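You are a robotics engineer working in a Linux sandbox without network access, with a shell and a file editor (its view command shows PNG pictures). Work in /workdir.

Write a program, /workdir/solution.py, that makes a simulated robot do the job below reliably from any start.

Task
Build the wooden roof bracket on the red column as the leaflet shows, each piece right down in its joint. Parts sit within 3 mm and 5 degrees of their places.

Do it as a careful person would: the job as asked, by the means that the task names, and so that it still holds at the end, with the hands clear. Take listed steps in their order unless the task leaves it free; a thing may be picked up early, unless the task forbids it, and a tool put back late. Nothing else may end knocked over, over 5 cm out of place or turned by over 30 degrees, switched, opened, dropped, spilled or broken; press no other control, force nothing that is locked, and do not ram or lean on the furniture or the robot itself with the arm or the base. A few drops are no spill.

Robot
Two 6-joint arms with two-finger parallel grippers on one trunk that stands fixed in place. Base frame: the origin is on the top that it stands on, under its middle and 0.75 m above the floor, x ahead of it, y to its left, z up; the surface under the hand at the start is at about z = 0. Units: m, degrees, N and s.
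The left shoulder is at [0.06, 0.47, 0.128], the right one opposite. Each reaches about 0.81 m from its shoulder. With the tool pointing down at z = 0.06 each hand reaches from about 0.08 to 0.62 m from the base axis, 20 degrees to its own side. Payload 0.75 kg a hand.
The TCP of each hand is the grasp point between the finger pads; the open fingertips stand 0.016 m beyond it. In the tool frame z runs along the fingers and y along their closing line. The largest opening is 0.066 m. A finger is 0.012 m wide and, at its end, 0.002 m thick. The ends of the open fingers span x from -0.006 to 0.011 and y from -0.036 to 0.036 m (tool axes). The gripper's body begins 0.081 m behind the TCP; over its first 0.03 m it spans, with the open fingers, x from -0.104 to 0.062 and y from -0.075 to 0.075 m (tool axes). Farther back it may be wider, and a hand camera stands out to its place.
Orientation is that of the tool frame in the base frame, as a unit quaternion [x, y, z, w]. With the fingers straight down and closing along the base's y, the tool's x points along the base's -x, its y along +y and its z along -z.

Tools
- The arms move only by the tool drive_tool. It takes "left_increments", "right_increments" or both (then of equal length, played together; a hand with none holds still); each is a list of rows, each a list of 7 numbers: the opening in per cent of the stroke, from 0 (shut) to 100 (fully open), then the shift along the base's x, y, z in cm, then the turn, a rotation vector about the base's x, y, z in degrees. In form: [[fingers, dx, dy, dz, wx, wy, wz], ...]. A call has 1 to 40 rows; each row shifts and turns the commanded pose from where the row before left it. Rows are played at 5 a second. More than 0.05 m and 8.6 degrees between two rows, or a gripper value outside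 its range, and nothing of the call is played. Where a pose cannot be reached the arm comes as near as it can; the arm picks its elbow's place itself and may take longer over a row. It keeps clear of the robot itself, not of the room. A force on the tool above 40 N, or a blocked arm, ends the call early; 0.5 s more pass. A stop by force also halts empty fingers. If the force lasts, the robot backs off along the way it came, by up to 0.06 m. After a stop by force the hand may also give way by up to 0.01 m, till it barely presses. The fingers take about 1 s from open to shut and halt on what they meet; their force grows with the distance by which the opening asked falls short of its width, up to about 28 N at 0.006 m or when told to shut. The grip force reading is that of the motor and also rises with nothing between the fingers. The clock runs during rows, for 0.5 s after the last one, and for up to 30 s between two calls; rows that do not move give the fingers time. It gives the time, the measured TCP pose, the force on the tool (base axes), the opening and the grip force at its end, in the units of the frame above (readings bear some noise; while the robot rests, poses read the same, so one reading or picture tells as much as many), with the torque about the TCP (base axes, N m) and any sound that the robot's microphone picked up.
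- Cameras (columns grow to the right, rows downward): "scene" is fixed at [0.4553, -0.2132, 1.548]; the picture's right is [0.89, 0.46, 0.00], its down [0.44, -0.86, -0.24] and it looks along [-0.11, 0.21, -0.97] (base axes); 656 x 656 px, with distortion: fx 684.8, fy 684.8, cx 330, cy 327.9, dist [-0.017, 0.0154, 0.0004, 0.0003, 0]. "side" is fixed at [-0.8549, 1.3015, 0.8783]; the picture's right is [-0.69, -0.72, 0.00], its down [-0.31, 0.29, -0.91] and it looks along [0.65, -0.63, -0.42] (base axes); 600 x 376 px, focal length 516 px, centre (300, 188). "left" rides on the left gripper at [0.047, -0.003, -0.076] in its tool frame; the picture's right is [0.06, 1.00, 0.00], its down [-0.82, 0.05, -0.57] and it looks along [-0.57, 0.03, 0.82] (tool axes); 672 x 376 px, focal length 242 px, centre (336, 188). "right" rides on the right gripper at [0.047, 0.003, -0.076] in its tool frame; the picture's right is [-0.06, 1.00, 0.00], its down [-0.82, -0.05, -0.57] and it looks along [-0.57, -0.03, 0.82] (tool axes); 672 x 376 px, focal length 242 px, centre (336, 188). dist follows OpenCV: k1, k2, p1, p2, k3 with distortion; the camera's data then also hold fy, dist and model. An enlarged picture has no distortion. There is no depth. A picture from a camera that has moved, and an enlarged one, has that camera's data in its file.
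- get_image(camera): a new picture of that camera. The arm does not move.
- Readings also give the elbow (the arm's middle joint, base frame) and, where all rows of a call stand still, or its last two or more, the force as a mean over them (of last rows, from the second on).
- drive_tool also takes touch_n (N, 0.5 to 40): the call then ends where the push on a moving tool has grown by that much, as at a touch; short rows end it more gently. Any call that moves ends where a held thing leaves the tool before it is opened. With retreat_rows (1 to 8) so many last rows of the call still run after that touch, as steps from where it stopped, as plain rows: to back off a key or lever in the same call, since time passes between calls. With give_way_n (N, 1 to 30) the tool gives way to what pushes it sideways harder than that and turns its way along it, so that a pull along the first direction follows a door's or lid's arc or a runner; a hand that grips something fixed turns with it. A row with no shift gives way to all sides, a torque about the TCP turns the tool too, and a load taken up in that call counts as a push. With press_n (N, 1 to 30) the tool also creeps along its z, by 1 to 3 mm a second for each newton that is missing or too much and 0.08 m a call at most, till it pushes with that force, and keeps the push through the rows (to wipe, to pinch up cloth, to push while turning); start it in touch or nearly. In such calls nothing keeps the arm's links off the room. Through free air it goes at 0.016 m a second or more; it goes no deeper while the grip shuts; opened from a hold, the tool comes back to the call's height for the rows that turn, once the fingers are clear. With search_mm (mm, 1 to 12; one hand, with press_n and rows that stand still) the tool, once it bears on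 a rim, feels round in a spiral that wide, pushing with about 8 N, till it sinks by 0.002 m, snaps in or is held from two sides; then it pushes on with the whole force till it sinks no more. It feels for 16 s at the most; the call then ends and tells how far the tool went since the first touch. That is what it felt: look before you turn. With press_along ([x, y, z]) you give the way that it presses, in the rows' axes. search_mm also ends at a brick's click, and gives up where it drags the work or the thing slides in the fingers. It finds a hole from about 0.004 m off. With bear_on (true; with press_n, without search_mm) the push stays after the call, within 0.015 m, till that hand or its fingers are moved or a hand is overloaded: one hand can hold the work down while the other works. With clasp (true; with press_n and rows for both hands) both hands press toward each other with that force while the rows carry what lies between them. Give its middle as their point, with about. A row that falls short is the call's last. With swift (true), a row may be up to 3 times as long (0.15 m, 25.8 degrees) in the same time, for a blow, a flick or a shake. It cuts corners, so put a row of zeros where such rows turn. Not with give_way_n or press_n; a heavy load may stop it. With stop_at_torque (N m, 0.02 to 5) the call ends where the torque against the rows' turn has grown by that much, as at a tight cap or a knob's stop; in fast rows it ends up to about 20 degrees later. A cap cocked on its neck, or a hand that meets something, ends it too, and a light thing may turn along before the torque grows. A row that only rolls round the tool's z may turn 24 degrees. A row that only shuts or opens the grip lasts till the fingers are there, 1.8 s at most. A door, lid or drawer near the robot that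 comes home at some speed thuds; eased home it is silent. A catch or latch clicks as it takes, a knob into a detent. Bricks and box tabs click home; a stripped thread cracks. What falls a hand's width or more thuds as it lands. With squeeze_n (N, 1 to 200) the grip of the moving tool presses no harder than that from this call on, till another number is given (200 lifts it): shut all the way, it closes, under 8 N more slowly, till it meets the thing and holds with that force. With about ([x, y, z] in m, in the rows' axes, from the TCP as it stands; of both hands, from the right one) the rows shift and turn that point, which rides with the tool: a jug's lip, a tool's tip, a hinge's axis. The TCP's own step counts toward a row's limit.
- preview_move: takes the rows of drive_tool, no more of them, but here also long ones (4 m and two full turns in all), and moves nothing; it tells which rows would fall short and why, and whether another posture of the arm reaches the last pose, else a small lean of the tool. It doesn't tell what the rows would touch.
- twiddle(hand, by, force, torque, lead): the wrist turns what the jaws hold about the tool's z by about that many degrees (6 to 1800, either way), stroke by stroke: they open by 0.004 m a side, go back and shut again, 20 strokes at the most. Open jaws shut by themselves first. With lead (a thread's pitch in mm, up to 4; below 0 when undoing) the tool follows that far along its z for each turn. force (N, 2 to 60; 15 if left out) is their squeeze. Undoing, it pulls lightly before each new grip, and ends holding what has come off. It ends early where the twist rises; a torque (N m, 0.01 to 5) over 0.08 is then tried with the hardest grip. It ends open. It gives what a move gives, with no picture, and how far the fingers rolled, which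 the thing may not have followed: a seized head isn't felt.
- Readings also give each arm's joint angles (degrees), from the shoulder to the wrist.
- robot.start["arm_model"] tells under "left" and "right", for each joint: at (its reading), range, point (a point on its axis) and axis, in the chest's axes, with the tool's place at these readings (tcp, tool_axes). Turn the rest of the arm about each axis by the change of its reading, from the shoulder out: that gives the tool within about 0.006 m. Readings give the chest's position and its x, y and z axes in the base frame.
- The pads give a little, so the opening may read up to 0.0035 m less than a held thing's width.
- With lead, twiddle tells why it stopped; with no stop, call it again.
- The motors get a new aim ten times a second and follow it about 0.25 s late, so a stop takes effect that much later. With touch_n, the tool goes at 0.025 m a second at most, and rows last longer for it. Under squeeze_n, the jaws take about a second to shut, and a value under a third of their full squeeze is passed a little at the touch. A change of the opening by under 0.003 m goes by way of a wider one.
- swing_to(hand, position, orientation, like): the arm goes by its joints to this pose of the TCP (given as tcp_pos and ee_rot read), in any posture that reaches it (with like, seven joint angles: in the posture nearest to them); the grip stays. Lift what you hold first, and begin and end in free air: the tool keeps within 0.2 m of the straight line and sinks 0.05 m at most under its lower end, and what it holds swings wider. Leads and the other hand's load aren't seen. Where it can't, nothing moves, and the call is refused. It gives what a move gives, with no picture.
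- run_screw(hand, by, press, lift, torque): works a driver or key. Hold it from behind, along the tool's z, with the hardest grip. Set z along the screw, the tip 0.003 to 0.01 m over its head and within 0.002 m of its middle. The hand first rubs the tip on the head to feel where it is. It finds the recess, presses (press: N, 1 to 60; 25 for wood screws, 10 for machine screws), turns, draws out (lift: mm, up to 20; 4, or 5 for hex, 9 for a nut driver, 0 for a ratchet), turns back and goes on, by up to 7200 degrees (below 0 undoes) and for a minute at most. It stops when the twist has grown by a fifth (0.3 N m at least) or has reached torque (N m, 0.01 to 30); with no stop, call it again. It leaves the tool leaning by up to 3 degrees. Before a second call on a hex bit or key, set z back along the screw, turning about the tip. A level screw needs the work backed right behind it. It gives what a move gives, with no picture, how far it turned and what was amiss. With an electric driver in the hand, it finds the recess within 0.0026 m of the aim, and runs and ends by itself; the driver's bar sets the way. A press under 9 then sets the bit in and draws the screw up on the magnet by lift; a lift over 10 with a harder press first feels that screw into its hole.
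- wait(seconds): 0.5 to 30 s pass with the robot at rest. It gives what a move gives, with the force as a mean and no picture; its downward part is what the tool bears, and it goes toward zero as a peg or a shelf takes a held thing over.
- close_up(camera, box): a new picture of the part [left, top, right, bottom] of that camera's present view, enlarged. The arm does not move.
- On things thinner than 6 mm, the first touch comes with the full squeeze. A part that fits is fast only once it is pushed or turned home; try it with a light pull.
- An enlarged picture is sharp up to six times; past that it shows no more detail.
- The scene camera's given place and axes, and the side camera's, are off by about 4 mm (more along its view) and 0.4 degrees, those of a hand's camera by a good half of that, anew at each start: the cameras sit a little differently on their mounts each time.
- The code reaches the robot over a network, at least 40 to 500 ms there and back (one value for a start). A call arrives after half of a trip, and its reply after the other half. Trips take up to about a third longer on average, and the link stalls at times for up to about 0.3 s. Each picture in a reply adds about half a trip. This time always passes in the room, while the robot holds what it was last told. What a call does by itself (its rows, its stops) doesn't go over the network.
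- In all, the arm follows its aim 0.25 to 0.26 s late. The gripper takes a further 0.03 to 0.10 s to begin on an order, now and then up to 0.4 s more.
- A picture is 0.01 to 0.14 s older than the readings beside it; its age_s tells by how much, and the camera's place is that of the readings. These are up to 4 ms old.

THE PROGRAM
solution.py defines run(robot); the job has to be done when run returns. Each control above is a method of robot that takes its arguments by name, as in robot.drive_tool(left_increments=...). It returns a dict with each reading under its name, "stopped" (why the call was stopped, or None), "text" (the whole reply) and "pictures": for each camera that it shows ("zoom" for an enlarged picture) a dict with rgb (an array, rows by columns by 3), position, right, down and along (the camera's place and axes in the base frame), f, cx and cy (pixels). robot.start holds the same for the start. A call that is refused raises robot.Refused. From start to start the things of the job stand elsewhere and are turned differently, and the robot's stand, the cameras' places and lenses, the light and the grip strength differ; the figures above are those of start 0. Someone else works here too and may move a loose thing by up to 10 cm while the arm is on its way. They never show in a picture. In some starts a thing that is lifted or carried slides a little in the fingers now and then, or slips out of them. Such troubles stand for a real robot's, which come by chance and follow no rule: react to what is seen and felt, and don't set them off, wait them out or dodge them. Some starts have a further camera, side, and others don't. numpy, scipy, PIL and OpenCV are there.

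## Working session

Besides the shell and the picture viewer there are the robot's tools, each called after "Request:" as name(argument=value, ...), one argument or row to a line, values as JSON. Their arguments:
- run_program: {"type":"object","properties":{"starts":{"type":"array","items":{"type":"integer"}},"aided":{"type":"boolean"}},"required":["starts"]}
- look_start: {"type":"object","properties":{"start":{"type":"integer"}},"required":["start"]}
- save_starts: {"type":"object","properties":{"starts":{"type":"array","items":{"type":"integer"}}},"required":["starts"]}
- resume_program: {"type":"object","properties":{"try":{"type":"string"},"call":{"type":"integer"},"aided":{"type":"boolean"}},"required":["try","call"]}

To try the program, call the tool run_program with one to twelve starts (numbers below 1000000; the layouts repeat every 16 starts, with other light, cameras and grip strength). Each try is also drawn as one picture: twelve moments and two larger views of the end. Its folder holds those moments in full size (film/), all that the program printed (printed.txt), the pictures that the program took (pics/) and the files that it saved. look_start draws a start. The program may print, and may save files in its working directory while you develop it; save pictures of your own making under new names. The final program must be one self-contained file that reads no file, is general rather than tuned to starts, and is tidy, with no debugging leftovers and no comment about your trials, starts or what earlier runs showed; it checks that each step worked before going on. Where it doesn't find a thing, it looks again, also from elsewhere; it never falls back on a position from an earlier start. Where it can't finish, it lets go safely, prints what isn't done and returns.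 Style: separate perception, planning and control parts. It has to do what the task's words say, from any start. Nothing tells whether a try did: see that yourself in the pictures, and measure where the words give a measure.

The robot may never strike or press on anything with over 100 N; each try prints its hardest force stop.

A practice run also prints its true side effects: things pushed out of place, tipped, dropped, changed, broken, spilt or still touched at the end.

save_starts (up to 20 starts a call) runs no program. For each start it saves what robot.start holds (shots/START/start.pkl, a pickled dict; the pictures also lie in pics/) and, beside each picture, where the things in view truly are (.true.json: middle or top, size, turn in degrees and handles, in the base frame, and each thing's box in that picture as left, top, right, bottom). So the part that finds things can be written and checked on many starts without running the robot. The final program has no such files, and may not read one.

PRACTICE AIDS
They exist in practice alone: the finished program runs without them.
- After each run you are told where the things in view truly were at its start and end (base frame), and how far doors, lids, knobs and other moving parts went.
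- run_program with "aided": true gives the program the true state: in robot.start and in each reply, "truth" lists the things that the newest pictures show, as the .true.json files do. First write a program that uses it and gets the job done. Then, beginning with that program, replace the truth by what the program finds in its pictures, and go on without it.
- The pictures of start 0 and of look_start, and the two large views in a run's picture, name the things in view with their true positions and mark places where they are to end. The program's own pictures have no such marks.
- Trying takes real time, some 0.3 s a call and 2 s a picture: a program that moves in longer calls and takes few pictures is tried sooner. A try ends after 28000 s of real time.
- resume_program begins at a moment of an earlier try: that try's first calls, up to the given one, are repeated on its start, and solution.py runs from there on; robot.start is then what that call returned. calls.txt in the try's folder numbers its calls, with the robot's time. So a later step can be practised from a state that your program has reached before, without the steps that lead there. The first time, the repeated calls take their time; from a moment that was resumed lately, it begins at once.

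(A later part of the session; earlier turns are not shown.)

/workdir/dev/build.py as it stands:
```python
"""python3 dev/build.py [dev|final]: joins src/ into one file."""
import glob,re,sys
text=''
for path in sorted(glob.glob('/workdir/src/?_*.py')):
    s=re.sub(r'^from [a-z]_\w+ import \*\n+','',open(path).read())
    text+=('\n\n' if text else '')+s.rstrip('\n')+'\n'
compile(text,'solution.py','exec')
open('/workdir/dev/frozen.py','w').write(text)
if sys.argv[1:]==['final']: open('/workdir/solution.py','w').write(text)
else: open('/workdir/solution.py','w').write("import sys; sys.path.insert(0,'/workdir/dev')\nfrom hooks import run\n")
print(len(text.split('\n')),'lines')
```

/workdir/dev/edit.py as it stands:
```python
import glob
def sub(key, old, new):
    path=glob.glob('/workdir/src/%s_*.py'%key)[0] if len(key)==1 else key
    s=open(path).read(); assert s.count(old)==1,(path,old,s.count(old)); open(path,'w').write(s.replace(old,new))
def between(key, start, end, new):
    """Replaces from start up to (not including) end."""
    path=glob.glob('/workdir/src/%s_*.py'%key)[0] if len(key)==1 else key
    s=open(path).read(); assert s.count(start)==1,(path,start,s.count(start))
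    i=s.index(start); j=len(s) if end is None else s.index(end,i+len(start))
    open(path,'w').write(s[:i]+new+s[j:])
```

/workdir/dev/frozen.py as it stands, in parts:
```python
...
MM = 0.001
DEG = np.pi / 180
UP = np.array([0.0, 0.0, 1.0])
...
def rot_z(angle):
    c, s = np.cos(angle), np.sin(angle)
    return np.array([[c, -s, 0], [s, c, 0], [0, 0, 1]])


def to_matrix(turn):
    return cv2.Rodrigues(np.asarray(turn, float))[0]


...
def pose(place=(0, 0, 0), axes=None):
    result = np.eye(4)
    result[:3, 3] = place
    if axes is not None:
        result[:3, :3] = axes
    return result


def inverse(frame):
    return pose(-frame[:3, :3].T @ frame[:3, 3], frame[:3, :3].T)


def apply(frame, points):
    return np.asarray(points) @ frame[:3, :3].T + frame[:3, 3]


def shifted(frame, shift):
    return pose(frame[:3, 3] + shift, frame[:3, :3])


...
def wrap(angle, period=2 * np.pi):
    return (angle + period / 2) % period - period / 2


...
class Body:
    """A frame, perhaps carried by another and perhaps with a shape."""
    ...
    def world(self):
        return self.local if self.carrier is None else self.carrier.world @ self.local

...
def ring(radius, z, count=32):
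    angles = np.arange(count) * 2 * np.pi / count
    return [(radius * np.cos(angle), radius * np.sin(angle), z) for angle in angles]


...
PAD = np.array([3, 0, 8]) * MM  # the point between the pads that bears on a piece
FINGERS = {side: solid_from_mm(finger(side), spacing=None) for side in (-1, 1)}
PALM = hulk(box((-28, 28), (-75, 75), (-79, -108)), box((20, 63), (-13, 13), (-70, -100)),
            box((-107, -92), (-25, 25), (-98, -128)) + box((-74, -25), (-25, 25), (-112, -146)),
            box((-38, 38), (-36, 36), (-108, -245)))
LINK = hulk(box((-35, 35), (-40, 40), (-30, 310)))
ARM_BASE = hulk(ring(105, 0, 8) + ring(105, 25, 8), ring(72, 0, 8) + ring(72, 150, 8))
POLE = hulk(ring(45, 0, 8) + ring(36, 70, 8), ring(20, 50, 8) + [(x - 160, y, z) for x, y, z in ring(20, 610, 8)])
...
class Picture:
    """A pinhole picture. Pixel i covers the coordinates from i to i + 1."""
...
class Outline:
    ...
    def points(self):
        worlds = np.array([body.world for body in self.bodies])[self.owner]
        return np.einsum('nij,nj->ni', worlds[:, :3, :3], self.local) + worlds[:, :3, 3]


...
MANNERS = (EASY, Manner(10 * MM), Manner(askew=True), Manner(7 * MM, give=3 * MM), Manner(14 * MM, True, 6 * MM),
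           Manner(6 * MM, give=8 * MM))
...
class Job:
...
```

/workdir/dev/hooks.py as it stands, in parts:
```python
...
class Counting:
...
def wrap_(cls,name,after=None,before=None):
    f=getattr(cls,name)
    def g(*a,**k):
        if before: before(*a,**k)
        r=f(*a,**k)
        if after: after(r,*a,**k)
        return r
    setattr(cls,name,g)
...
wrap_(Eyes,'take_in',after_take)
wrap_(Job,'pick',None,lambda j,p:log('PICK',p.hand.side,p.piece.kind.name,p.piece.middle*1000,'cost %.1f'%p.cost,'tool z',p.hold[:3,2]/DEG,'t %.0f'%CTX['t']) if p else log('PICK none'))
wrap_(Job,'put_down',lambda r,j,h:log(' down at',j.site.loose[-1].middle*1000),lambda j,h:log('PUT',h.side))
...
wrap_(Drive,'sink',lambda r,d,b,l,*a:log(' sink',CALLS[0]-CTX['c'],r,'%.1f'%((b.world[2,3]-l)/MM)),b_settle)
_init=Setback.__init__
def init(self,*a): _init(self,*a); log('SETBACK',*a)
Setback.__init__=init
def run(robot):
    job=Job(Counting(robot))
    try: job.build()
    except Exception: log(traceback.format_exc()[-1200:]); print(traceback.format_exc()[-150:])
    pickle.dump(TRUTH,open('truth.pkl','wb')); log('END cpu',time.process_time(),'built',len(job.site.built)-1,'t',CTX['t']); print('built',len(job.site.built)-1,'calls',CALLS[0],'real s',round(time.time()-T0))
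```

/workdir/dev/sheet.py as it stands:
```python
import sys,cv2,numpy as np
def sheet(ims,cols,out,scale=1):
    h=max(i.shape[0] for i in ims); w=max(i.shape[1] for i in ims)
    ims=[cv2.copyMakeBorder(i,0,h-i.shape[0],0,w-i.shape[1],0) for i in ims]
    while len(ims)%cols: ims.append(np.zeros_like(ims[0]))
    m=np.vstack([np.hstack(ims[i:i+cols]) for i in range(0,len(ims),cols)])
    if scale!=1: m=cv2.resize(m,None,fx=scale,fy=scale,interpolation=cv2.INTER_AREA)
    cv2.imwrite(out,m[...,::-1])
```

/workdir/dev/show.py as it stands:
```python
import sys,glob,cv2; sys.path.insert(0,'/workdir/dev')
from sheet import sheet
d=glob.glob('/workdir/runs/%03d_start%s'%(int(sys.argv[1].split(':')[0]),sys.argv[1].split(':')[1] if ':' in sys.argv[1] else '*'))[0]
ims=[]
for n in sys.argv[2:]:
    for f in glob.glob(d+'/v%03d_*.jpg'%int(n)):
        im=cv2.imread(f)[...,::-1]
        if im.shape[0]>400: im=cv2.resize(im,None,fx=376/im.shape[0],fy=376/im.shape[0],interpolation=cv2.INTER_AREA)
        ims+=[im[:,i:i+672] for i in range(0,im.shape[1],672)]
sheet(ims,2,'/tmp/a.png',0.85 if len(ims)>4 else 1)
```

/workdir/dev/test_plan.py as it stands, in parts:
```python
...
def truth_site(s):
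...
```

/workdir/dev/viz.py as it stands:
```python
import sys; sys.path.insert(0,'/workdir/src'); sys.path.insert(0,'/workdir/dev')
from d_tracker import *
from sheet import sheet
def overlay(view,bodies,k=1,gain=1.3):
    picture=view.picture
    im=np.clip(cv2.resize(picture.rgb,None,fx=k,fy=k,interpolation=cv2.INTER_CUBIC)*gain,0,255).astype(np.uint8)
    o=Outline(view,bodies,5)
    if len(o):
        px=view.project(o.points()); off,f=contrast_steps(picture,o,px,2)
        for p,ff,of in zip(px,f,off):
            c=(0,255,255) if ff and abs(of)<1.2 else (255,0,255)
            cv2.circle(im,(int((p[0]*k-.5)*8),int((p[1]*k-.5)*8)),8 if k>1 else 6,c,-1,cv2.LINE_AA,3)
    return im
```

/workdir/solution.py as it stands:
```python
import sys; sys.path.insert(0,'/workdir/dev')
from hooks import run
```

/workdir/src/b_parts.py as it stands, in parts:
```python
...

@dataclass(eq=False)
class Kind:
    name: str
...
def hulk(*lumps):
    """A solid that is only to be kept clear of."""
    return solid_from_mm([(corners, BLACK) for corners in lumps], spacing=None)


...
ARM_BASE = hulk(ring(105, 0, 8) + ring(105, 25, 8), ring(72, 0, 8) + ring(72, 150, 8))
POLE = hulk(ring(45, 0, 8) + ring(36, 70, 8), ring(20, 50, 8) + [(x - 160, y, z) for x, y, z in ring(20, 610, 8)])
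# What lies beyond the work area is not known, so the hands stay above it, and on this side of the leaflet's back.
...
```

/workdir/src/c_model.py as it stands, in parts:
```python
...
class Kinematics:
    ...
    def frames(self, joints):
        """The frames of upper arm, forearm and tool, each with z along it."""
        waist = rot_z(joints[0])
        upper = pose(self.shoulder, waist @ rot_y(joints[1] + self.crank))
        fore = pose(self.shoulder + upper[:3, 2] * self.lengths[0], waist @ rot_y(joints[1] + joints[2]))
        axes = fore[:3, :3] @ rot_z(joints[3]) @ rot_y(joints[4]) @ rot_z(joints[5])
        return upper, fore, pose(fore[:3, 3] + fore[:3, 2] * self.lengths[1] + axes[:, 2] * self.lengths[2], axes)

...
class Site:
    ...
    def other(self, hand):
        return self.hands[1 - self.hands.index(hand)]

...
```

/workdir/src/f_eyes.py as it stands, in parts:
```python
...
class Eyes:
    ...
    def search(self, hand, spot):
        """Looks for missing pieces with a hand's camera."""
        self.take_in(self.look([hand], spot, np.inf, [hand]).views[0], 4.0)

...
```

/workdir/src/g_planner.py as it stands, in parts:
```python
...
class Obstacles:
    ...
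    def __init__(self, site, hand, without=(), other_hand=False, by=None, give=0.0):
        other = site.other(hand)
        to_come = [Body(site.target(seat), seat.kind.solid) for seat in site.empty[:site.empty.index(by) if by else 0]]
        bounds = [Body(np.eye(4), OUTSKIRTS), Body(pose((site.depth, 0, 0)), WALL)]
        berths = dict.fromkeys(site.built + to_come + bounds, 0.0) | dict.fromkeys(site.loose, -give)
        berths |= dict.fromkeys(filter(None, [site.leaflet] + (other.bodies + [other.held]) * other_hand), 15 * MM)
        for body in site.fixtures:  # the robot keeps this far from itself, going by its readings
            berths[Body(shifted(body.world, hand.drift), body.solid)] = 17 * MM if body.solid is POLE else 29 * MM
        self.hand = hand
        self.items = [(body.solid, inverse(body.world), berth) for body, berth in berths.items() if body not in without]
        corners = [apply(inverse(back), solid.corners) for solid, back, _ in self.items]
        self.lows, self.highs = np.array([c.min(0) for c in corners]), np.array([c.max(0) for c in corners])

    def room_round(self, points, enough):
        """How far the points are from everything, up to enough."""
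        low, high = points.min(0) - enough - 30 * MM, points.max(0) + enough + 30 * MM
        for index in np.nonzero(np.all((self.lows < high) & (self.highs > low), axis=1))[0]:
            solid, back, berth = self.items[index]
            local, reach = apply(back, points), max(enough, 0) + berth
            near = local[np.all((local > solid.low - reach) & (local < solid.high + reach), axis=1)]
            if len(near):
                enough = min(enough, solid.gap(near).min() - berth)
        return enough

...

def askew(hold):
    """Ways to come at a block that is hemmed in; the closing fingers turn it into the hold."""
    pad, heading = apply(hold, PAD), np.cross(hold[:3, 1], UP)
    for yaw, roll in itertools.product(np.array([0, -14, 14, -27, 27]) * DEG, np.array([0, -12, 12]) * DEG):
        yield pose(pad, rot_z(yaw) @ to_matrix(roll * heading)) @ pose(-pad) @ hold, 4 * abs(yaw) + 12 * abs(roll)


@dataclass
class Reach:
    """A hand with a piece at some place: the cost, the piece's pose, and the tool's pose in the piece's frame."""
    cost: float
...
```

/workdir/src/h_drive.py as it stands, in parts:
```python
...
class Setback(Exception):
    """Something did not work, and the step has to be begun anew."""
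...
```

```bash
cd /workdir; cat > /tmp/t.py <<'EOF'
import sys,re; sys.path.insert(0,'/workdir/dev')
from test_plan import *
rows=[]
for s in (1,2):
    S=truth_site(s); out=pickle.load(open(f'runs/028_start{s}/out.pkl','rb'))
    for side,q,room,t in out:
        h=S.hands[side=='right']; _,F,T=h.kinematics.frames(q); bad='body' in t
        d=T[:2,3]-h.base.world[:2,3]
        if norm(d)<.175 and T[2,3]<.03:
            hd=np.cross(T[:3,1],UP); a=np.arctan2(d[1],d[0]); rel=wrap(np.arctan2(hd[1],hd[0])-a)
            m=re.search(r'short by ([\d.]+)',t)
            rows.append((round(norm(d)*1000),round(a/DEG),round(rel/DEG),round(np.arcsin(T[:3,2]@hd)/DEG),float(m[1])*1000 if m else 0))
for r in sorted(rows): print(r,end=' ')
EOF
python3 /tmp/t.py
```

```text
(124, -63, -36, -7, 33.0) (126, 47, -29, 4, 43.0) (127, 41, 137, 36, 24.0) (129, -57, 43, -14, 43.0) (130, -43, 37, -18, 30.0) (130, -25, -139, 39, 18.0) (132, -68, -140, 35, 11.0) (135, -105, 10, -24, 0) (135, -19, -11, -20, 0) (135, 97, 49, -8, 42.0) (137, -34, -133, 7, 35.0) (138, -31, -20, -13, 8.0) (139, -108, -131, 27, 10.0) (139, -106, 124, 33, 24.0) (139, -26, -65, -7, 47.0) (139, 19, -93, 22, 50.0) (140, -90, 29, 7, 25.0) (140, -68, -42, -3, 25.0) (140, 83, -129, 22, 24.0) (141, 6, 1, -9, 0) (144, 83, -141, 16, 11.0) (147, -72, 130, 21, 9.0) (148, 38, -115, 14, 34.0) (149, 28, 65, -4, 49.0) (150, -63, 52, -13, 29.0) (150, -19, 84, 39, 41.0) (150, 84, 87, -9, 23.0) (151, -80, 91, -13, 20.0) (151, -5, -35, 9, 33.0) (152, -28, -65, 11, 40.0) (152, -14, 100, -18, 29.0) (152, 105, -130, 43, 0) (152, 106, -70, 22, 47.0) (153, -11, -41, 15, 48.0) (153, 17, -10, -5, 0) (155, -70, 5, -11, 0) (155, -31, -31, -15, 0) (155, 56, 133, -12, 36.0) (156, -28, -76, 20, 38.0) (156, 44, -117, -1, 29.0) (158, -3, -97, 43, 13.0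) (158, 0, 66, 30, 42.0) (158, 29, 67, -4, 38.0) (158, 42, -137, 15, 0) (159, 10, 96, -16, 24.0) (159, 22, -29, -8, 0) (160, 18, 98, -4, 25.0) (162, -7, -135, -4, 13.0) (162, -3, -5, 10, 0) (162, 6, 101, 2, 17.0) (162, 98, 79, -24, 15.0) (163, -32, 133, 12, 0) (163, 38, 75, 15, 26.0) (164, -63, -69, 11, 23.0) (165, -41, -70, -18, 15.0) (165, -4, 60, -17, 0) (165, 12, -150, 3, 0) (165, 70, 33, -22, 0) (166, -88, -116, -18, 23.0) (166, -19, -9, -21, 0) (166, 18, 86, 8, 22.0) (166, 106, -118, 39, 0) (167, -17, 69, -10, 14.0) (167, 32, 59, -4, 17.0) (168, 22, -30, -5, 0) (169, -70, -52, -12, 0) (169, 84, 114, 22, 0) (170, 0, 59, 27, 21.0) (170, 23, -42, 20, 27.0) (170, 24, -20, 17, 21.0) (170, 86, -47, -15, 0) (171, -105, -159, 19, 0) (171, -23, 48, -18, 0) (171, -22, -32, -17, 0) (171, 12, -80, 43, 26.0) (171, 41, 19, 18, 15.0) (172, -61, -147, 21, 0) (172, 25, -84, -8, 8.0) (173, -84, -19, 3, 0) (173, -68, -127, 14, 0) (173, -21, -84, -17, 4.0) (173, 48, -7, 5, 0) (174, 85, -118, -19, 0) (175, -95, -159, 0, 0) (175, -12, 116, 25, 0) 
```

```bash
cd /workdir; cat > /tmp/t.py <<'EOF'
import sys,re; sys.path.insert(0,'/workdir/dev')
from test_plan import *
from scipy.optimize import differential_evolution
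own=[];pole=[]
for s in (1,2):
    S=truth_site(s); out=pickle.load(open(f'runs/028_start{s}/out.pkl','rb'))
    for side,q,room,t in out:
        h=S.hands[side=='right']; _,F,T=h.kinematics.frames(q); bad='body' in t
        m=re.search(r'short by ([\d.]+)',t); sh=float(m[1]) if m else 0
        if norm(T[:2,3]-h.base.world[:2,3])<.27: own.append((inverse(h.base.world)@T,bad,sh))
        elif norm(T[:2,3])<.27 and norm(T[:2,3]-S.other(h).base.world[:2,3])>.25: pole.append((T,bad,sh))
pickle.dump((own,pole),open('/tmp/kp.pkl','wb'))
for name,data,solid in (('own',own,None),('pole',pole,POLE)):
    T=np.array([d[0] for d in data]); bad=np.array([d[1] for d in data]); print(name,len(bad),bad.sum())
    clouds={'fing':np.vstack([FINGERS[1].skin+(0,.033,0),FINGERS[-1].skin-(0,.033,0)]),'palm':PALM.skin}
    P={k:np.einsum('nij,mj->nmi',T[:,:3,:3],c)+T[:,None,:3,3] for k,c in clouds.items()}
    if solid:
        for k in P:
            g=np.array([solid.gap(p).min() for p in P[k]]); P[k]=g
        best=min((np.sum(bad&~((P['fing']<a*MM)|(P['palm']<b*MM)))*3+np.sum(~bad&((P['fing']<a*MM)|(P['palm']<b*MM))),a,b) for a in range(-5,30) for b in range(-5,30)); print(best); continue
    R={k:norm(p[...,:2],axis=2) for k,p in P.items()}
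    def pred(x):
        return np.min([(np.hypot(np.maximum(R[k]-0,0),np.maximum(P[k][...,2]-x[i+2],0))-x[i]).min(1) for i,k in enumerate(P)],axis=0)
    f=lambda x:np.sum(np.log1p(np.exp(np.clip(np.where(bad,1,-1)*pred(x)/.002,-30,30))))
    r=differential_evolution(f,[(.05,.16),(.05,.16),(0,.15),(0,.2)],seed=0,maxiter=25,popsize=8); g=pred(r.x); print(r.x*1000,r.fun,'missed',np.sort(g[bad])[-8:]*1000,'false',np.sort(g[~bad])[:8]*1000)
EOF
python3 /tmp/t.py
```

```text
own 532 92
[119.99 127.4   23.43   0.  ] 36.29938767454003 missed [0.89 1.52 2.25 2.35 2.68 3.73 3.92 6.86] false [-10.06  -7.77  -2.32  -2.2   -2.19  -1.23  -1.12  -0.69]
pole 787 112
(np.int64(61), 12, 1)
```

```bash
cd /workdir; python3 - <<'EOF'
import sys; sys.path.insert(0,'dev')
from edit import *
sub('b',"POLE = hulk(","ARM_BASE_ROOM = hulk(ring(112, 0, 16) + ring(112, 40, 16) + ring(76, 95, 16), ring(76, 0, 16) + ring(76, 150, 16))\nPOLE = hulk(")
sub('g',"""        for body in site.fixtures:  # the robot keeps this far from itself, going by its readings
            berths[Body(shifted(body.world, hand.drift), body.solid)] = 17 * MM if body.solid is POLE else 29 * MM
""","""        for body in site.fixtures:  # the robot keeps away from itself, going by its readings
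            berths[Body(shifted(body.world, hand.drift), POLE if body.solid is POLE else ARM_BASE_ROOM)] = 15 * MM - give
""")
sub('g',"points.min(0) - enough - 30 * MM, points.max(0) + enough + 30 * MM","points.min(0) - enough - 15 * MM, points.max(0) + enough + 15 * MM")
between('g',"def askew(hold):","@dataclass\nclass Reach",'''def askew(hold):
    """Ways to come at a block that is hemmed in; the closing fingers turn it into about this hold."""
    pad, heading = apply(hold, PAD), np.cross(hold[:3, 1], UP)
    for yaw, roll, slide in itertools.product(np.array([0, -14, 14, -27, 27]) * DEG, np.array([0, -12, 12]) * DEG,
                                              np.array([0, -6, 6]) * MM):
        turn = rot_z(yaw) @ to_matrix(roll * heading)
        yield pose(pad + slide * turn @ heading, turn) @ pose(-pad) @ hold, 4 * abs(yaw) + 12 * abs(roll) + 80 * abs(slide)


''')
EOF
python3 dev/build.py
(python3 dev/test_plan.py 3 4 8 11 > /tmp/p1.txt 2>&1 &  python3 dev/test_plan.py 14 15 13 12 > /tmp/p2.txt 2>&1; wait); cut -c1-420 /tmp/p1.txt /tmp/p2.txt
```

```text
2158 lines
start 3 15 missing {}
   R0/3(3.2) L10/-41(3.6) L0/-40(3.5) R0/3(2.4) R20/0(2.7) R10/2(2.7) R0/3(2.7) L0/-20(3.6) L10/-21(3.7) R10/2(3.0) L20/0(3.5) R-12/0X(6.1) R40/-9(6.5) L0/-25(2.8) L10/-26(3.6) 12s
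start 4 15 missing {}
   R0/3(3.2) L10/-41(3.9) L40/-46(5.5) R10/2(2.4) R10/2(3.3) R10/2(3.4) R0/3(3.1) L10/-21(3.9) L0/-20>R10/-21(3.4) R0/3(3.2) R20/0(3.6) R-24/0X(6.3) R20/0X(5.9) L20/-28(3.3) L0/-25>R10/-26(3.3) 12s
start 8 15 missing {}
   L20/0(3.8) L10/-41(3.5) L0/-40(3.3) L0/3(2.4) L10/2(3.2) L-12/5(3.7) R40/-3(4.2) L0/-20(3.4) L10/-21(3.7) L-24/0X(6.3) R0/3>L0/3(3.0) R0/3>L10/2(3.2) R30/-1(4.0) L0/-25(2.7) L0/-25(3.4) 9s
start 11 15 missing {}
   L0/3(2.2) L10/-41(3.5) L0/-40(3.7) L-12/5(2.3) L20/0(2.6) L10/2(3.2) L40/0X(7.2) L0/-20(3.4) L10/-21(3.5) R40/-3(4.2) R0/3>L0/3(3.1) R0/3>L10/2(3.2) R40/-3>L0/3(3.1) L20/-28(2.6) L10/-26(3.2) 10s
start 14 15 missing {}
   R10/2(3.3) L0/-40(3.6) L10/-41(3.4) R10/2(2.5) R20/0(2.9) R20/0(3.3) R0/3(3.2) L0/-20(3.5) L10/-21(3.7) R0/3(3.2) L30/-1(3.7) R30/-1(3.8) R-24/0X(6.6) L10/-26(2.7) L10/-26(3.5) 8s
start 15 15 missing {}
   L20/0(3.6) L0/-40(3.9) L10/-41(3.1) L0/3(2.6) L0/3(2.8) L10/2(3.0) R40/0X(6.8) L0/-20(3.5) L10/-21(3.5) R20/0(3.6) R0/3>L10/2(3.2) R40/0X(7.1) R40/0X(7.3) L10/-26(2.6) L10/-26(3.3) 10s
start 13 15 missing {}
   R10/2(3.5) L10/-41(3.7) L10/-41(3.3) R10/2(2.5) R30/-1(3.5) L20/0(3.8) R10/2(3.5) L0/-20(3.4) L10/-21(3.8) R10/2(3.3) R40/-3(4.3) R40/-3(4.5) R-24/0X(6.7) L30/-56(3.3) L10/-26(3.5) 8s
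start 12 15 missing {}
   R10/2(3.1) L10/-41(3.8) L10/-41(3.8) R10/2(2.5) L10/2(2.7) L20/0(3.1) R10/2(3.1) L10/-21(3.8) L10/-21(3.8) R10/2(3.1) R30/-1(4.0) R-24/6(4.5) R30/0X(6.3) L10/-26(3.3) L10/-26(3.6) 8s
```

```bash
cd /workdir; cat > dev/state.py <<'EOF'
"""Dev only: pickles of the model, loadable with later code."""
import pickle,cv2,numpy as np,sys
def consts(J):
    d={}
    for k in [J.COLUMN,J.LARGE,J.SMALL]+sum(J.BARS,[]): d['k'+k.name]=k; d['s'+k.name]=k.solid
    for n in 'LEAFLET PALM LINK ARM_BASE POLE'.split(): d[n]=getattr(J,n)
    for s in (-1,1): d['f%d'%s]=J.FINGERS[s]
    return d
def dump(J,path,obj):
    ids={id(v):k for k,v in consts(J).items()}
    class P(pickle.Pickler):
        def persistent_id(s,o):
            if id(o) in ids: return ids[id(o)]
            if isinstance(o,J.Picture):
                c=o.camera; return ('pic',cv2.imencode('.png',o.rgb)[1].tobytes(),dict(f=o.f,cx=o.centre[0],cy=o.centre[1],position=c[:3,3],right=c[:3,0],down=c[:3,1],along=c[:3,2]),o.grey)
            if isinstance(o,np.ndarray) and o.size>1e5 and o.dtype.kind=='f': return ('map',cv2.imencode('.png',np.clip(o*40,0,255).astype(np.uint8))[1].tobytes())
            if type(o).__name__ in('Counting','Robot'): return ('none',)
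    with open(path,'wb') as f: P(f).dump(obj)
def load(J,path):
    c=consts(J)
    class U(pickle.Unpickler):
        def find_class(s,m,n): return getattr(J,n) if m=='job' else super().find_class(m,n)
        def persistent_load(s,p):
            if isinstance(p,str): return c[p]
            if p[0]=='pic': return J.Picture(dict(p[2],rgb=cv2.imdecode(np.frombuffer(p[1],np.uint8),1)),p[3])
            if p[0]=='map': return cv2.imdecode(np.frombuffer(p[1],np.uint8),0).astype(np.float32)/40
    return U(open(path,'rb')).load()
EOF
python3 - <<'EOF'
import sys; sys.path.insert(0,'dev')
from edit import *
sub('dev/hooks.py',"_init=Setback.__init__\n","""import state
def keep(tag,*more):
    j=CTX['job']; state.dump(J,'s%04d_%s.pkl'%(CALLS[0],tag),(j.site,j.eyes.greys,j.eyes.interest,{h.side:(d.friction,d.aim,d.command,d.opening) for h,d in j.drives.items()})+more)
wrap_(Job,'advance',None,lambda j:keep('advance'))
wrap_(Eyes,'take_in',None,lambda e,v,s:keep('take',v,s))
wrap_(Eyes,'shoot',lambda v,e,h,*a:keep('shot'+h.side[0],v))
_init=Setback.__init__
""")
sub('dev/hooks.py',"job=Job(Counting(robot))","job=CTX['job']=Job(Counting(robot))")
sub('dev/hooks.py',"'tool z',p.hold[:3,2]/DEG,","'tool z',p.hold[:3,2]/DEG,'manner',MANNERS.index(p.manner),")
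EOF
python3 dev/build.py; cd /tmp; python3 - <<'EOF'
import sys; sys.path.insert(0,'/workdir/dev')
import hooks,pickle,state,os,time
class R: start=pickle.load(open('/workdir/shots/0/start.pkl','rb')); Refused=Exception
j=hooks.CTX['job']=hooks.Job(hooks.Counting(R())); t=time.time(); hooks.keep('x',j.eyes.lenses['left']); print(time.time()-t,os.path.getsize('s0000_x.pkl')); print(state.load(hooks.J,'s0000_x.pkl')[0].hands[0].joints)
EOF
```

```text
2158 lines
0.020664215087890625 341398
[-0.3 -0.1  1.4  0.   1.9 -0.3]
```

Request:
run_program(
  starts=[0,3,8,14],
  aided=true,
)

```text
start 0: the program ran to its end; ended at 780 s after 665 calls; force stops 0; side effects: none; picture: runs/029_start0/film.png
truly, at the start (base frame, m): model column middle [0.341, 0.118, 0.047], turned -89.0 degrees; large block middle [0.597, -0.267, 0.017], turned -62.0 degrees; short green arm middle [0.337, 0.46, 0.018], turned 171.0 degrees; short blue arm middle [0.463, 0.146, 0.014], turned 93.0 degrees; small block middle [0.446, -0.214, 0.014], turned -179.0 degrees; small block middle [0.175, -0.175, 0.01], turned -100.0 degrees; small block middle [0.24, -0.269, 0.014], turned 109.0 degrees; small block middle [0.275, -0.002, 0.01], turned -119.0 degrees; long green arm middle [0.338, 0.36, 0.018], turned -1.0 degrees; long blue arm middle [0.411, 0.62, 0.014], turned 179.0 degrees; small block middle [0.065, -0.271, 0.01], turned -74.0 degrees; small block middle [0.362, -0.116, 0.014], turned 115.0 degrees; small block middle [0.166, 0.131, 0.01], turned 30.0 degrees; small block middle [0.324, -0.384, 0.01], turned -44.0 degrees; green beam middle [0.336, 0.268, 0.015], turned -1.0 degrees; blue beam middle [0.339, 0.406, 0.015], turned -1.0 degrees
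truly, at the end (base frame, m): model column middle [0.341, 0.118, 0.047], turned -89.0 degrees; large block middle [0.341, 0.118, 0.102], turned 0.0 degrees; short green arm middle [0.341, 0.118, 0.12], turned 90.0 degrees; short blue arm middle [0.341, 0.118, 0.12], turned -179.0 degrees; small block middle [0.252, 0.117, 0.172], turned -179.0 degrees; small block middle [0.29, 0.118, 0.138], turned 1.0 degrees; small block middle [0.34, 0.207, 0.172], turned 91.0 degrees; small block middle [0.341, 0.067, 0.138], turned -90.0 degrees; long green arm middle [0.341, 0.118, 0.154], turned -89.0 degrees; long blue arm middle [0.341, 0.118, 0.154], turned -179.0 degrees; small block middle [0.43, 0.119, 0.172], turned 1.0 degrees; small block middle [0.392, 0.119, 0.138], turned -179.0 degrees; small block middle [0.341, 0.169, 0.138], turned 91.0 degrees; small block middle [0.342, 0.029, 0.172], turned 91.0 degrees; green beam middle [0.341, 0.118, 0.185], turned -89.0 degrees; blue beam middle [0.342, 0.118, 0.185], turned 1.0 degrees
Setback: the fingers do not get down beside the small block.
The bracket is built.
built 15 calls 665 real s 1165

start 3: the program ran to its end; ended at 813 s after 573 calls; force stops 0; side effects: rb block10 is still touched; picture: runs/029_start3/film.png
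truly, at the start (base frame, m): model column middle [0.193, -0.005, 0.047], turned 2.0 degrees; large block middle [0.084, -0.277, 0.017], turned 52.0 degrees; short green arm middle [0.296, 0.309, 0.018], turned -3.0 degrees; short blue arm middle [0.219, 0.181, 0.018], turned -13.0 degrees; small block middle [0.34, -0.035, 0.01], turned -6.0 degrees; small block middle [0.542, -0.303, 0.01], turned 20.0 degrees; small block middle [0.414, -0.049, 0.01], turned -7.0 degrees; small block middle [0.353, -0.429, 0.014], turned 24.0 degrees; long green arm middle [0.291, 0.217, 0.018], turned -3.0 degrees; long blue arm middle [0.298, 0.355, 0.018], turned -3.0 degrees; small block middle [0.175, -0.551, 0.01], turned -150.0 degrees; small block middle [0.097, -0.132, 0.01], turned -57.0 degrees; small block middle [0.197, -0.148, 0.01], turned -95.0 degrees; small block middle [0.328, -0.087, 0.01], turned 88.0 degrees; green beam middle [0.286, 0.125, 0.015], turned -3.0 degrees; blue beam middle [0.293, 0.263, 0.015], turned -3.0 degrees
truly, at the end (base frame, m): model column middle [0.193, -0.005, 0.047], turned 2.0 degrees; large block middle [0.193, -0.005, 0.102], turned 92.0 degrees; short green arm middle [0.193, -0.005, 0.12], turned -88.0 degrees; short blue arm middle [0.194, -0.005, 0.12], turned -178.0 degrees; small block middle [0.143, -0.006, 0.138], turned 2.0 degrees; small block middle [0.281, -0.001, 0.172], turned -178.0 degrees; small block middle [0.19, 0.085, 0.172], turned -88.0 degrees; small block middle [0.197, -0.093, 0.172], turned 92.0 degrees; long green arm middle [0.193, -0.004, 0.154], turned -88.0 degrees; long blue arm middle [0.193, -0.004, 0.154], turned 2.0 degrees; small block middle [0.096, -0.061, 0.158], turned 0.0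 degrees; small block middle [0.191, 0.046, 0.138], turned -88.0 degrees; small block middle [0.244, -0.002, 0.138], turned -178.0 degrees; small block middle [0.195, -0.056, 0.138], turned 92.0 degrees; green beam middle [0.286, 0.125, 0.015], turned -3.0 degrees; blue beam middle [0.293, 0.263, 0.015], turned -3.0 degrees
Setback: the long green arm is not where it was.
Setback: the small block has shifted in the fingers.
Setback: the right arm was stopped: out of reach.
Setback: the right hand finds no way.
Setback: the right hand finds no way.
Setback: the right hand finds no way.
Setback: the right hand finds no way.
Setback: the right hand finds no way.
Setback: the right hand finds no way.
Setback: the right hand finds no way.
Setback: the right hand finds no way.
Setback: the right hand finds no way.
Not in place: small block, green beam, blue beam
built 12 calls 573 real s 1157

start 8: the program ran to its end; ended at 882 s after 690 calls; force stops 0; side effects: none; picture: runs/029_start8/film.png
truly, at the start (base frame, m): model column middle [0.327, 0.171, 0.047], turned -51.0 degrees; large block middle [0.319, -0.129, 0.021], turned -89.0 degrees; short green arm middle [0.353, 0.548, 0.018], turned 147.0 degrees; short blue arm middle [0.305, 0.376, 0.018], turned 0.0 degrees; small block middle [0.298, -0.34, 0.01], turned 4.0 degrees; small block middle [0.338, 0.037, 0.01], turned -88.0 degrees; small block middle [0.219, -0.052, 0.014], turned -137.0 degrees; small block middle [0.385, -0.311, 0.01], turned 117.0 degrees; long green arm middle [0.305, 0.422, 0.018], turned 0.0 degrees; long blue arm middle [0.305, 0.677, 0.014], turned -166.0 degrees; small block middle [0.047, -0.083, 0.01], turned 156.0 degrees; small block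 middle [0.248, -0.244, 0.014], turned 88.0 degrees; small block middle [0.09, -0.277, 0.01], turned -31.0 degrees; small block middle [0.017, 0.089, 0.01], turned -13.0 degrees; green beam middle [0.305, 0.33, 0.015], turned 0.0 degrees; blue beam middle [0.305, 0.468, 0.015], turned 0.0 degrees
truly, at the end (base frame, m): model column middle [0.327, 0.171, 0.047], turned -51.0 degrees; large block middle [0.327, 0.171, 0.102], turned -52.0 degrees; short green arm middle [0.327, 0.171, 0.12], turned 128.0 degrees; short blue arm middle [0.328, 0.171, 0.12], turned 39.0 degrees; small block middle [0.383, 0.102, 0.172], turned -52.0 degrees; small block middle [0.359, 0.131, 0.138], turned -52.0 degrees; small block middle [0.296, 0.211, 0.138], turned -52.0 degrees; small block middle [0.288, 0.139, 0.138], turned -141.0 degrees; long green arm middle [0.328, 0.171, 0.154], turned -51.0 degrees; long blue arm middle [0.328, 0.171, 0.154], turned 39.0 degrees; small block middle [0.272, 0.241, 0.172], turned 128.0 degrees; small block middle [0.398, 0.226, 0.172], turned 39.0 degrees; small block middle [0.259, 0.115, 0.172], turned -141.0 degrees; green beam middle [0.329, 0.17, 0.185], turned 129.0 degrees; blue beam middle [0.328, 0.17, 0.185], turned 39.0 degrees; arm tray middle [0.305, 0.445, 0.006], turned -90.0 degrees
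Setback: the small block is not where it was.
Setback: no small block is in sight.
Setback: no small block is in sight.
The bracket is built.
built 15 calls 690 real s 1278

start 14: the program ran to its end; ended at 874 s after 572 calls; force stops 3, the hardest at 50 N; side effects: none; picture: runs/029_start14/film.png
truly, at the start (base frame, m): model column middle [0.21, 0.039, 0.047], turned -156.0 degrees; large block middle [0.365, -0.341, 0.021], turned 10.0 degrees; short green arm middle [0.282, 0.514, 0.014], turned -6.0 degrees; short blue arm middle [0.297, 0.225, 0.018], turned 1.0 degrees; small block middle [0.416, -0.09, 0.01], turned -75.0 degrees; small block middle [0.126, -0.287, 0.01], turned 74.0 degrees; small block middle [0.247, -0.114, 0.01], turned -7.0 degrees; small block middle [0.257, -0.465, 0.01], turned 81.0 degrees; long green arm middle [0.297, 0.271, 0.018], turned 1.0 degrees; long blue arm middle [0.295, 0.409, 0.018], turned 1.0 degrees; small block middle [0.15, -0.368, 0.01], turned -33.0 degrees; small block middle [0.073, -0.122, 0.01], turned -144.0 degrees; small block middle [0.171, -0.1, 0.01], turned 175.0 degrees; small block middle [0.317, -0.48, 0.01], turned 7.0 degrees; green beam middle [0.298, 0.179, 0.015], turned 1.0 degrees; blue beam middle [0.296, 0.317, 0.015], turned 1.0 degrees
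truly, at the end (base frame, m): model column middle [0.21, 0.039, 0.047], turned -156.0 degrees; large block middle [0.21, 0.039, 0.102], turned 24.0 degrees; short green arm middle [0.21, 0.04, 0.12], turned -66.0 degrees; short blue arm middle [0.21, 0.04, 0.12], turned -156.0 degrees; small block middle [0.175, 0.121, 0.172], turned -67.0 degrees; small block middle [0.247, -0.041, 0.172], turned 114.0 degrees; small block middle [0.19, 0.086, 0.138], turned -66.0 degrees; small block middle [0.292, 0.076, 0.172], turned -156.0 degrees; long green arm middle [0.211, 0.04, 0.154], turned -66.0 degrees; long blue arm middle [0.211, 0.04, 0.154], turned 24.0 degrees; small block middle [0.127, -0.387, 0.01], turned -4.0 degrees; small block middle [0.257, 0.06, 0.138], turned -156.0 degrees; small block middle [0.232, -0.006, 0.138], turned -66.0 degrees; small block middle [0.164, 0.018, 0.138], turned 24.0 degrees; green beam middle [0.298, 0.179, 0.015], turned 1.0 degrees; blue beam middle [0.296, 0.317, 0.015], turned 1.0 degrees
Setback: the right arm was stopped: stopped in row 4 (right hand): the force on the tool passed its limit at 50 N (the readings are from after the stop); the commanded pose is now the measured one.
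Setback: the right arm was stopped: stopped in row 1 (right hand): the force on the tool passed its limit at 40 N (the readings are from after the stop); the commanded pose is now the measured one.
Setback: the fingers do not get down beside the small block.
Setback: there is no room for the fingers beside the small block.
Setback: the right arm was stopped: stopped in row 3 (right hand): the force on the tool passed its limit at 45 N (the readings are from after the stop); the commanded pose is now the measured one.
Setback: the small block was missed.
Setback: no small block is in sight.
Setback: no small block is in sight.
Not in place: small block, green beam, blue beam
built 12 calls 572 real s 1234
```

```bash
cd /workdir; tail -42 runs/029_start3/log.txt | cut -c1-190 | grep -v "finds no way" | uniq -f1; echo; n=$(grep -n "PICK" runs/029_start14/log.txt | sed -n 13p | cut -d: -f1); tail -n +$n runs/029_start14/log.txt | cut -c1-170 | grep -v -E "travel|F [lr] d\S+ \S+ \S+ t\S+ \S+ \S+$" | head -60
```

```text
c531 travel right off [-3.3 -0.3 -1. ]
c532 v142 F r d[-10 13 2] t[-2 0 0] held 0.85 built 0.87 ERR [5.1 -0. 43.6 -3.3 -0.7 1.4] L[-0.4 -0.2 0.1]
c536 v143 F held 0.91 l d[-8 9 5] t[0 -2 -3] built 0.95 ERR [-0.6 2. 15.8 -1.8 1.5 -0.3] L[0.3 0.4 -0.1]
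c539 settle 3 True [0.1 0.2 0.1 0.8 -0.8 0.2]
c541 v144 held 0.86 built 0.96 ERR [-0.3 0.2 9.1 -1.8 1.4 -0.2] L[0.4 0.5 0. ]
c543 sink 2 True -0.4
c545 v145 held 0.88 built 0.97 ERR [-0.3 0.1 2. -1. 1.2 -0.4] L[0.5 0.6 0.1]
c545 sink 0 True 0.5
c549 v146 built 0.96 SEAT [-0.3 0. -0.1 -0.1 -0.1 -0.2] 0.97 each 0/0 3/3 2/2 23/23 50/55 0/0 112/121 0/0 104/106 231/245 109/113 0/0 347/355 L[0.2 0.3 0.1]
c549 PICK right small block [159.5 -527.2 12.4] cost 10.6 tool z [15.8 -5.3 -54.8] manner 2 t 768
c550 travel right off [1.7 -2.1 3.4]
c551 v147 F r d[-10 15 2] t[-1 -2 1] loose 0.87
c553 v148 loose 0.93
c558 settle 4 False [0.2 -0.3 2.1 0.1 -0.1 0.5]
c561 v149 inhand 0.98 pad [ 0.3 -12.5 9.8] axis z [-0.3 12.3 -56. ] w 27.4
c561 FIT right 13 small block [98.2 -1.9 162.3] cost 1.7
c562 travel right off [3.9 -0.7 -2.4]
c563 v150 F r d[-14 11 -1] t[0 -2 0] held 0.41 built 0.93 ERR [0.9 13.7 35.2 -3.4 1.4 0.9] L[-0.6 -0.4 -0.3]
c567 v151 F FAILED held 0.36 l d[-8 5 5] t[-2 -1 -1] built 0.63 ERR [4.7 2.1 14.3 -1.2 -0.1 0.4] L[-0.6 -0.4 -0.3]
c568 v152 inhand 0.90 pad [ 0.3 -19.4 17.8] axis z [-0.9 40.7 -40.4] w 26.9
c570 v153 F r d[-8 2 7] t[-4 -5 -3] held 0.90 l d[3 1 0] t[-2 -5 -8] built 0.73 ERR [-6.8 -2.4 8.9 -36.5 -9.6 1.1] L[-2.3 -2. 0.3]
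c572 TEXT right hand out of reach, approached as far as the arm can: row 2 (row 2: joint 5 at its end (1 is at the shoulder); short by 0.004 m and 2.0 degrees) | right joints allow a turn ab
c572 SETBACK the right arm was stopped: out of reach
c572 FIT right 13 small block [90.9 -2.3 158.5] cost 1.7
c573 travel left off [1.3 0.1 2.8]
c573 FIT right 13 small block [90.9 -2.3 158.5] cost 3.5
c573 FIT right 13 small block [90.9 -2.3 158.5] cost 5.4
c573 FIT right 13 small block [90.9 -2.3 158.5] cost 7.3
c573 FIT right 13 small block [90.9 -2.3 158.5] cost 9.2
c573 FIT right 13 small block [90.9 -2.3 158.5] cost 11.1
c573 FIT right 13 small block [90.9 -2.3 158.5] cost 12.9
c573 PUT right
c573 END cpu 82.281318176 built 12 t 812.8

c472 PICK right small block [146.2 -372.8 11.6] cost 6.1 tool z [-0. -11.9 -56. ] manner 2 t 680
c474 v120 F r d[-2 -5 2] t[1 0 1] loose 0.96
c476 v121 loose 0.96
c477 settle 1 True [-0.5 0.4 -0.3 -0. -0.2 -0.2]
c478 TEXT right joints allow a turn about the tool's z of: [30.0, -30.0] | stops so far: 1, the hardest at 50 N | stopped in row 4 (right hand): the force on the tool pas
c478 SETBACK the right arm was stopped: stopped in row 4 (right hand): the force on the tool passed its limit at 50 N (the readings are from after the stop); the commande
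c479 PICK right small block [146.3 -372.8 11.7] cost 6.8 tool z [-0. -23.3 -52.3] manner 2 t 696
c481 v122 F r d[-3 -7 4] t[1 -2 1] loose 0.90
c483 v123 loose 0.96
c484 settle 1 True [-0.2 0.1 -0.3 0.1 -0.2 0.1]
c489 TEXT right joints allow a turn about the tool's z of: [170.0, -170.0] | stops so far: 2, the hardest at 50 N | stopped in row 1 (right hand): the force on the tool p
c489 SETBACK the right arm was stopped: stopped in row 1 (right hand): the force on the tool passed its limit at 40 N (the readings are from after the stop); the commande
c490 PICK right small block [146.2 -373.1 12.3] cost 7.8 tool z [-0. -23.3 -52.3] manner 0 t 710
c492 v124 F r d[-1 -8 4] t[0 -3 1] loose 0.89
c494 v125 loose 0.98
c495 settle 1 True [0.3 0.3 0.1 -0.1 -0.1 0.1]
c500 settle 4 False [2.2 1.4 4.5 -0.4 0. -0.2]
c500 SETBACK the fingers do not get down beside the small block
c501 PICK right small block [145.8 -373.6 12.9] cost 8.1 tool z [-0. -11.9 -56. ] manner 2 t 722
c503 v126 F r d[9 -8 4] t[0 0 5] loose 0.97
c505 v127 loose 0.96
c505 SETBACK there is no room for the fingers beside the small block
c506 PICK right small block [146.1 -374.1 13.5] cost 10.4 tool z [-14.2 -8.7 -54.8] manner 2 t 729
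c508 v128 F r d[7 -9 4] t[1 -1 4] loose 0.87
c510 v129 loose 0.94
c511 settle 1 True [-0.3 -0. 0.1 -0.1 -0.4 -0.2]
c512 TEXT right joints allow a turn about the tool's z of: [30.0, -20.0] | stops so far: 3, the hardest at 50 N | stopped in row 3 (right hand): the force on the tool pas
c512 SETBACK the right arm was stopped: stopped in row 3 (right hand): the force on the tool passed its limit at 45 N (the readings are from after the stop); the commande
c513 PICK right small block [146.1 -374.6 14.2] cost 9.6 tool z [-2.9 -11.6 -56. ] manner 2 t 739
c515 v130 F r d[11 -9 4] t[0 -1 6] loose 0.96
c517 v131 loose 0.97
c518 settle 1 True [0.2 0.2 0.7 -0.1 0. -0.1]
c523 settle 4 False [0.7 0.3 1.3 -0.3 -0.1 -0.1]
c524 SETBACK the small block was missed
c536 v132 FOUND 2 missing {'small block': 1} tilted []
c538 v134 FOUND 2 missing {'small block': 1} tilted []
c540 v136 FOUND 2 missing {'small block': 1} tilted []
c542 v138 FOUND 2 missing {'small block': 1} tilted []
c544 v140 FOUND 2 missing {'small block': 1} tilted []
c546 v142 FOUND 2 missing {'small block': 1} tilted []
c548 v144 FOUND 2 missing {'small block': 1} tilted []
c548 SETBACK no small block is in sight
c558 v145 FOUND 2 missing {'small block': 1} tilted []
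c560 v147 FOUND 2 missing {'small block': 1} tilted []
c562 v149 FOUND 2 missing {'small block': 1} tilted []
c564 v151 FOUND 2 missing {'small block': 1} tilted []
c566 v153 FOUND 2 missing {'small block': 1} tilted []
c568 v155 FOUND 2 missing {'small block': 1} tilted []
c570 v157 FOUND 2 missing {'small block': 1} tilted []
c570 SETBACK no small block is in sight
c572 END cpu 77.69185594 built 12 t 873.4
```

```bash
cd /workdir; python3 dev/show.py 029:3 147 148 149 150 151; cp /tmp/a.png /tmp/b.png; python3 dev/show.py 029:14 120 121 125 131 134 136
```

```text
(no output)
```

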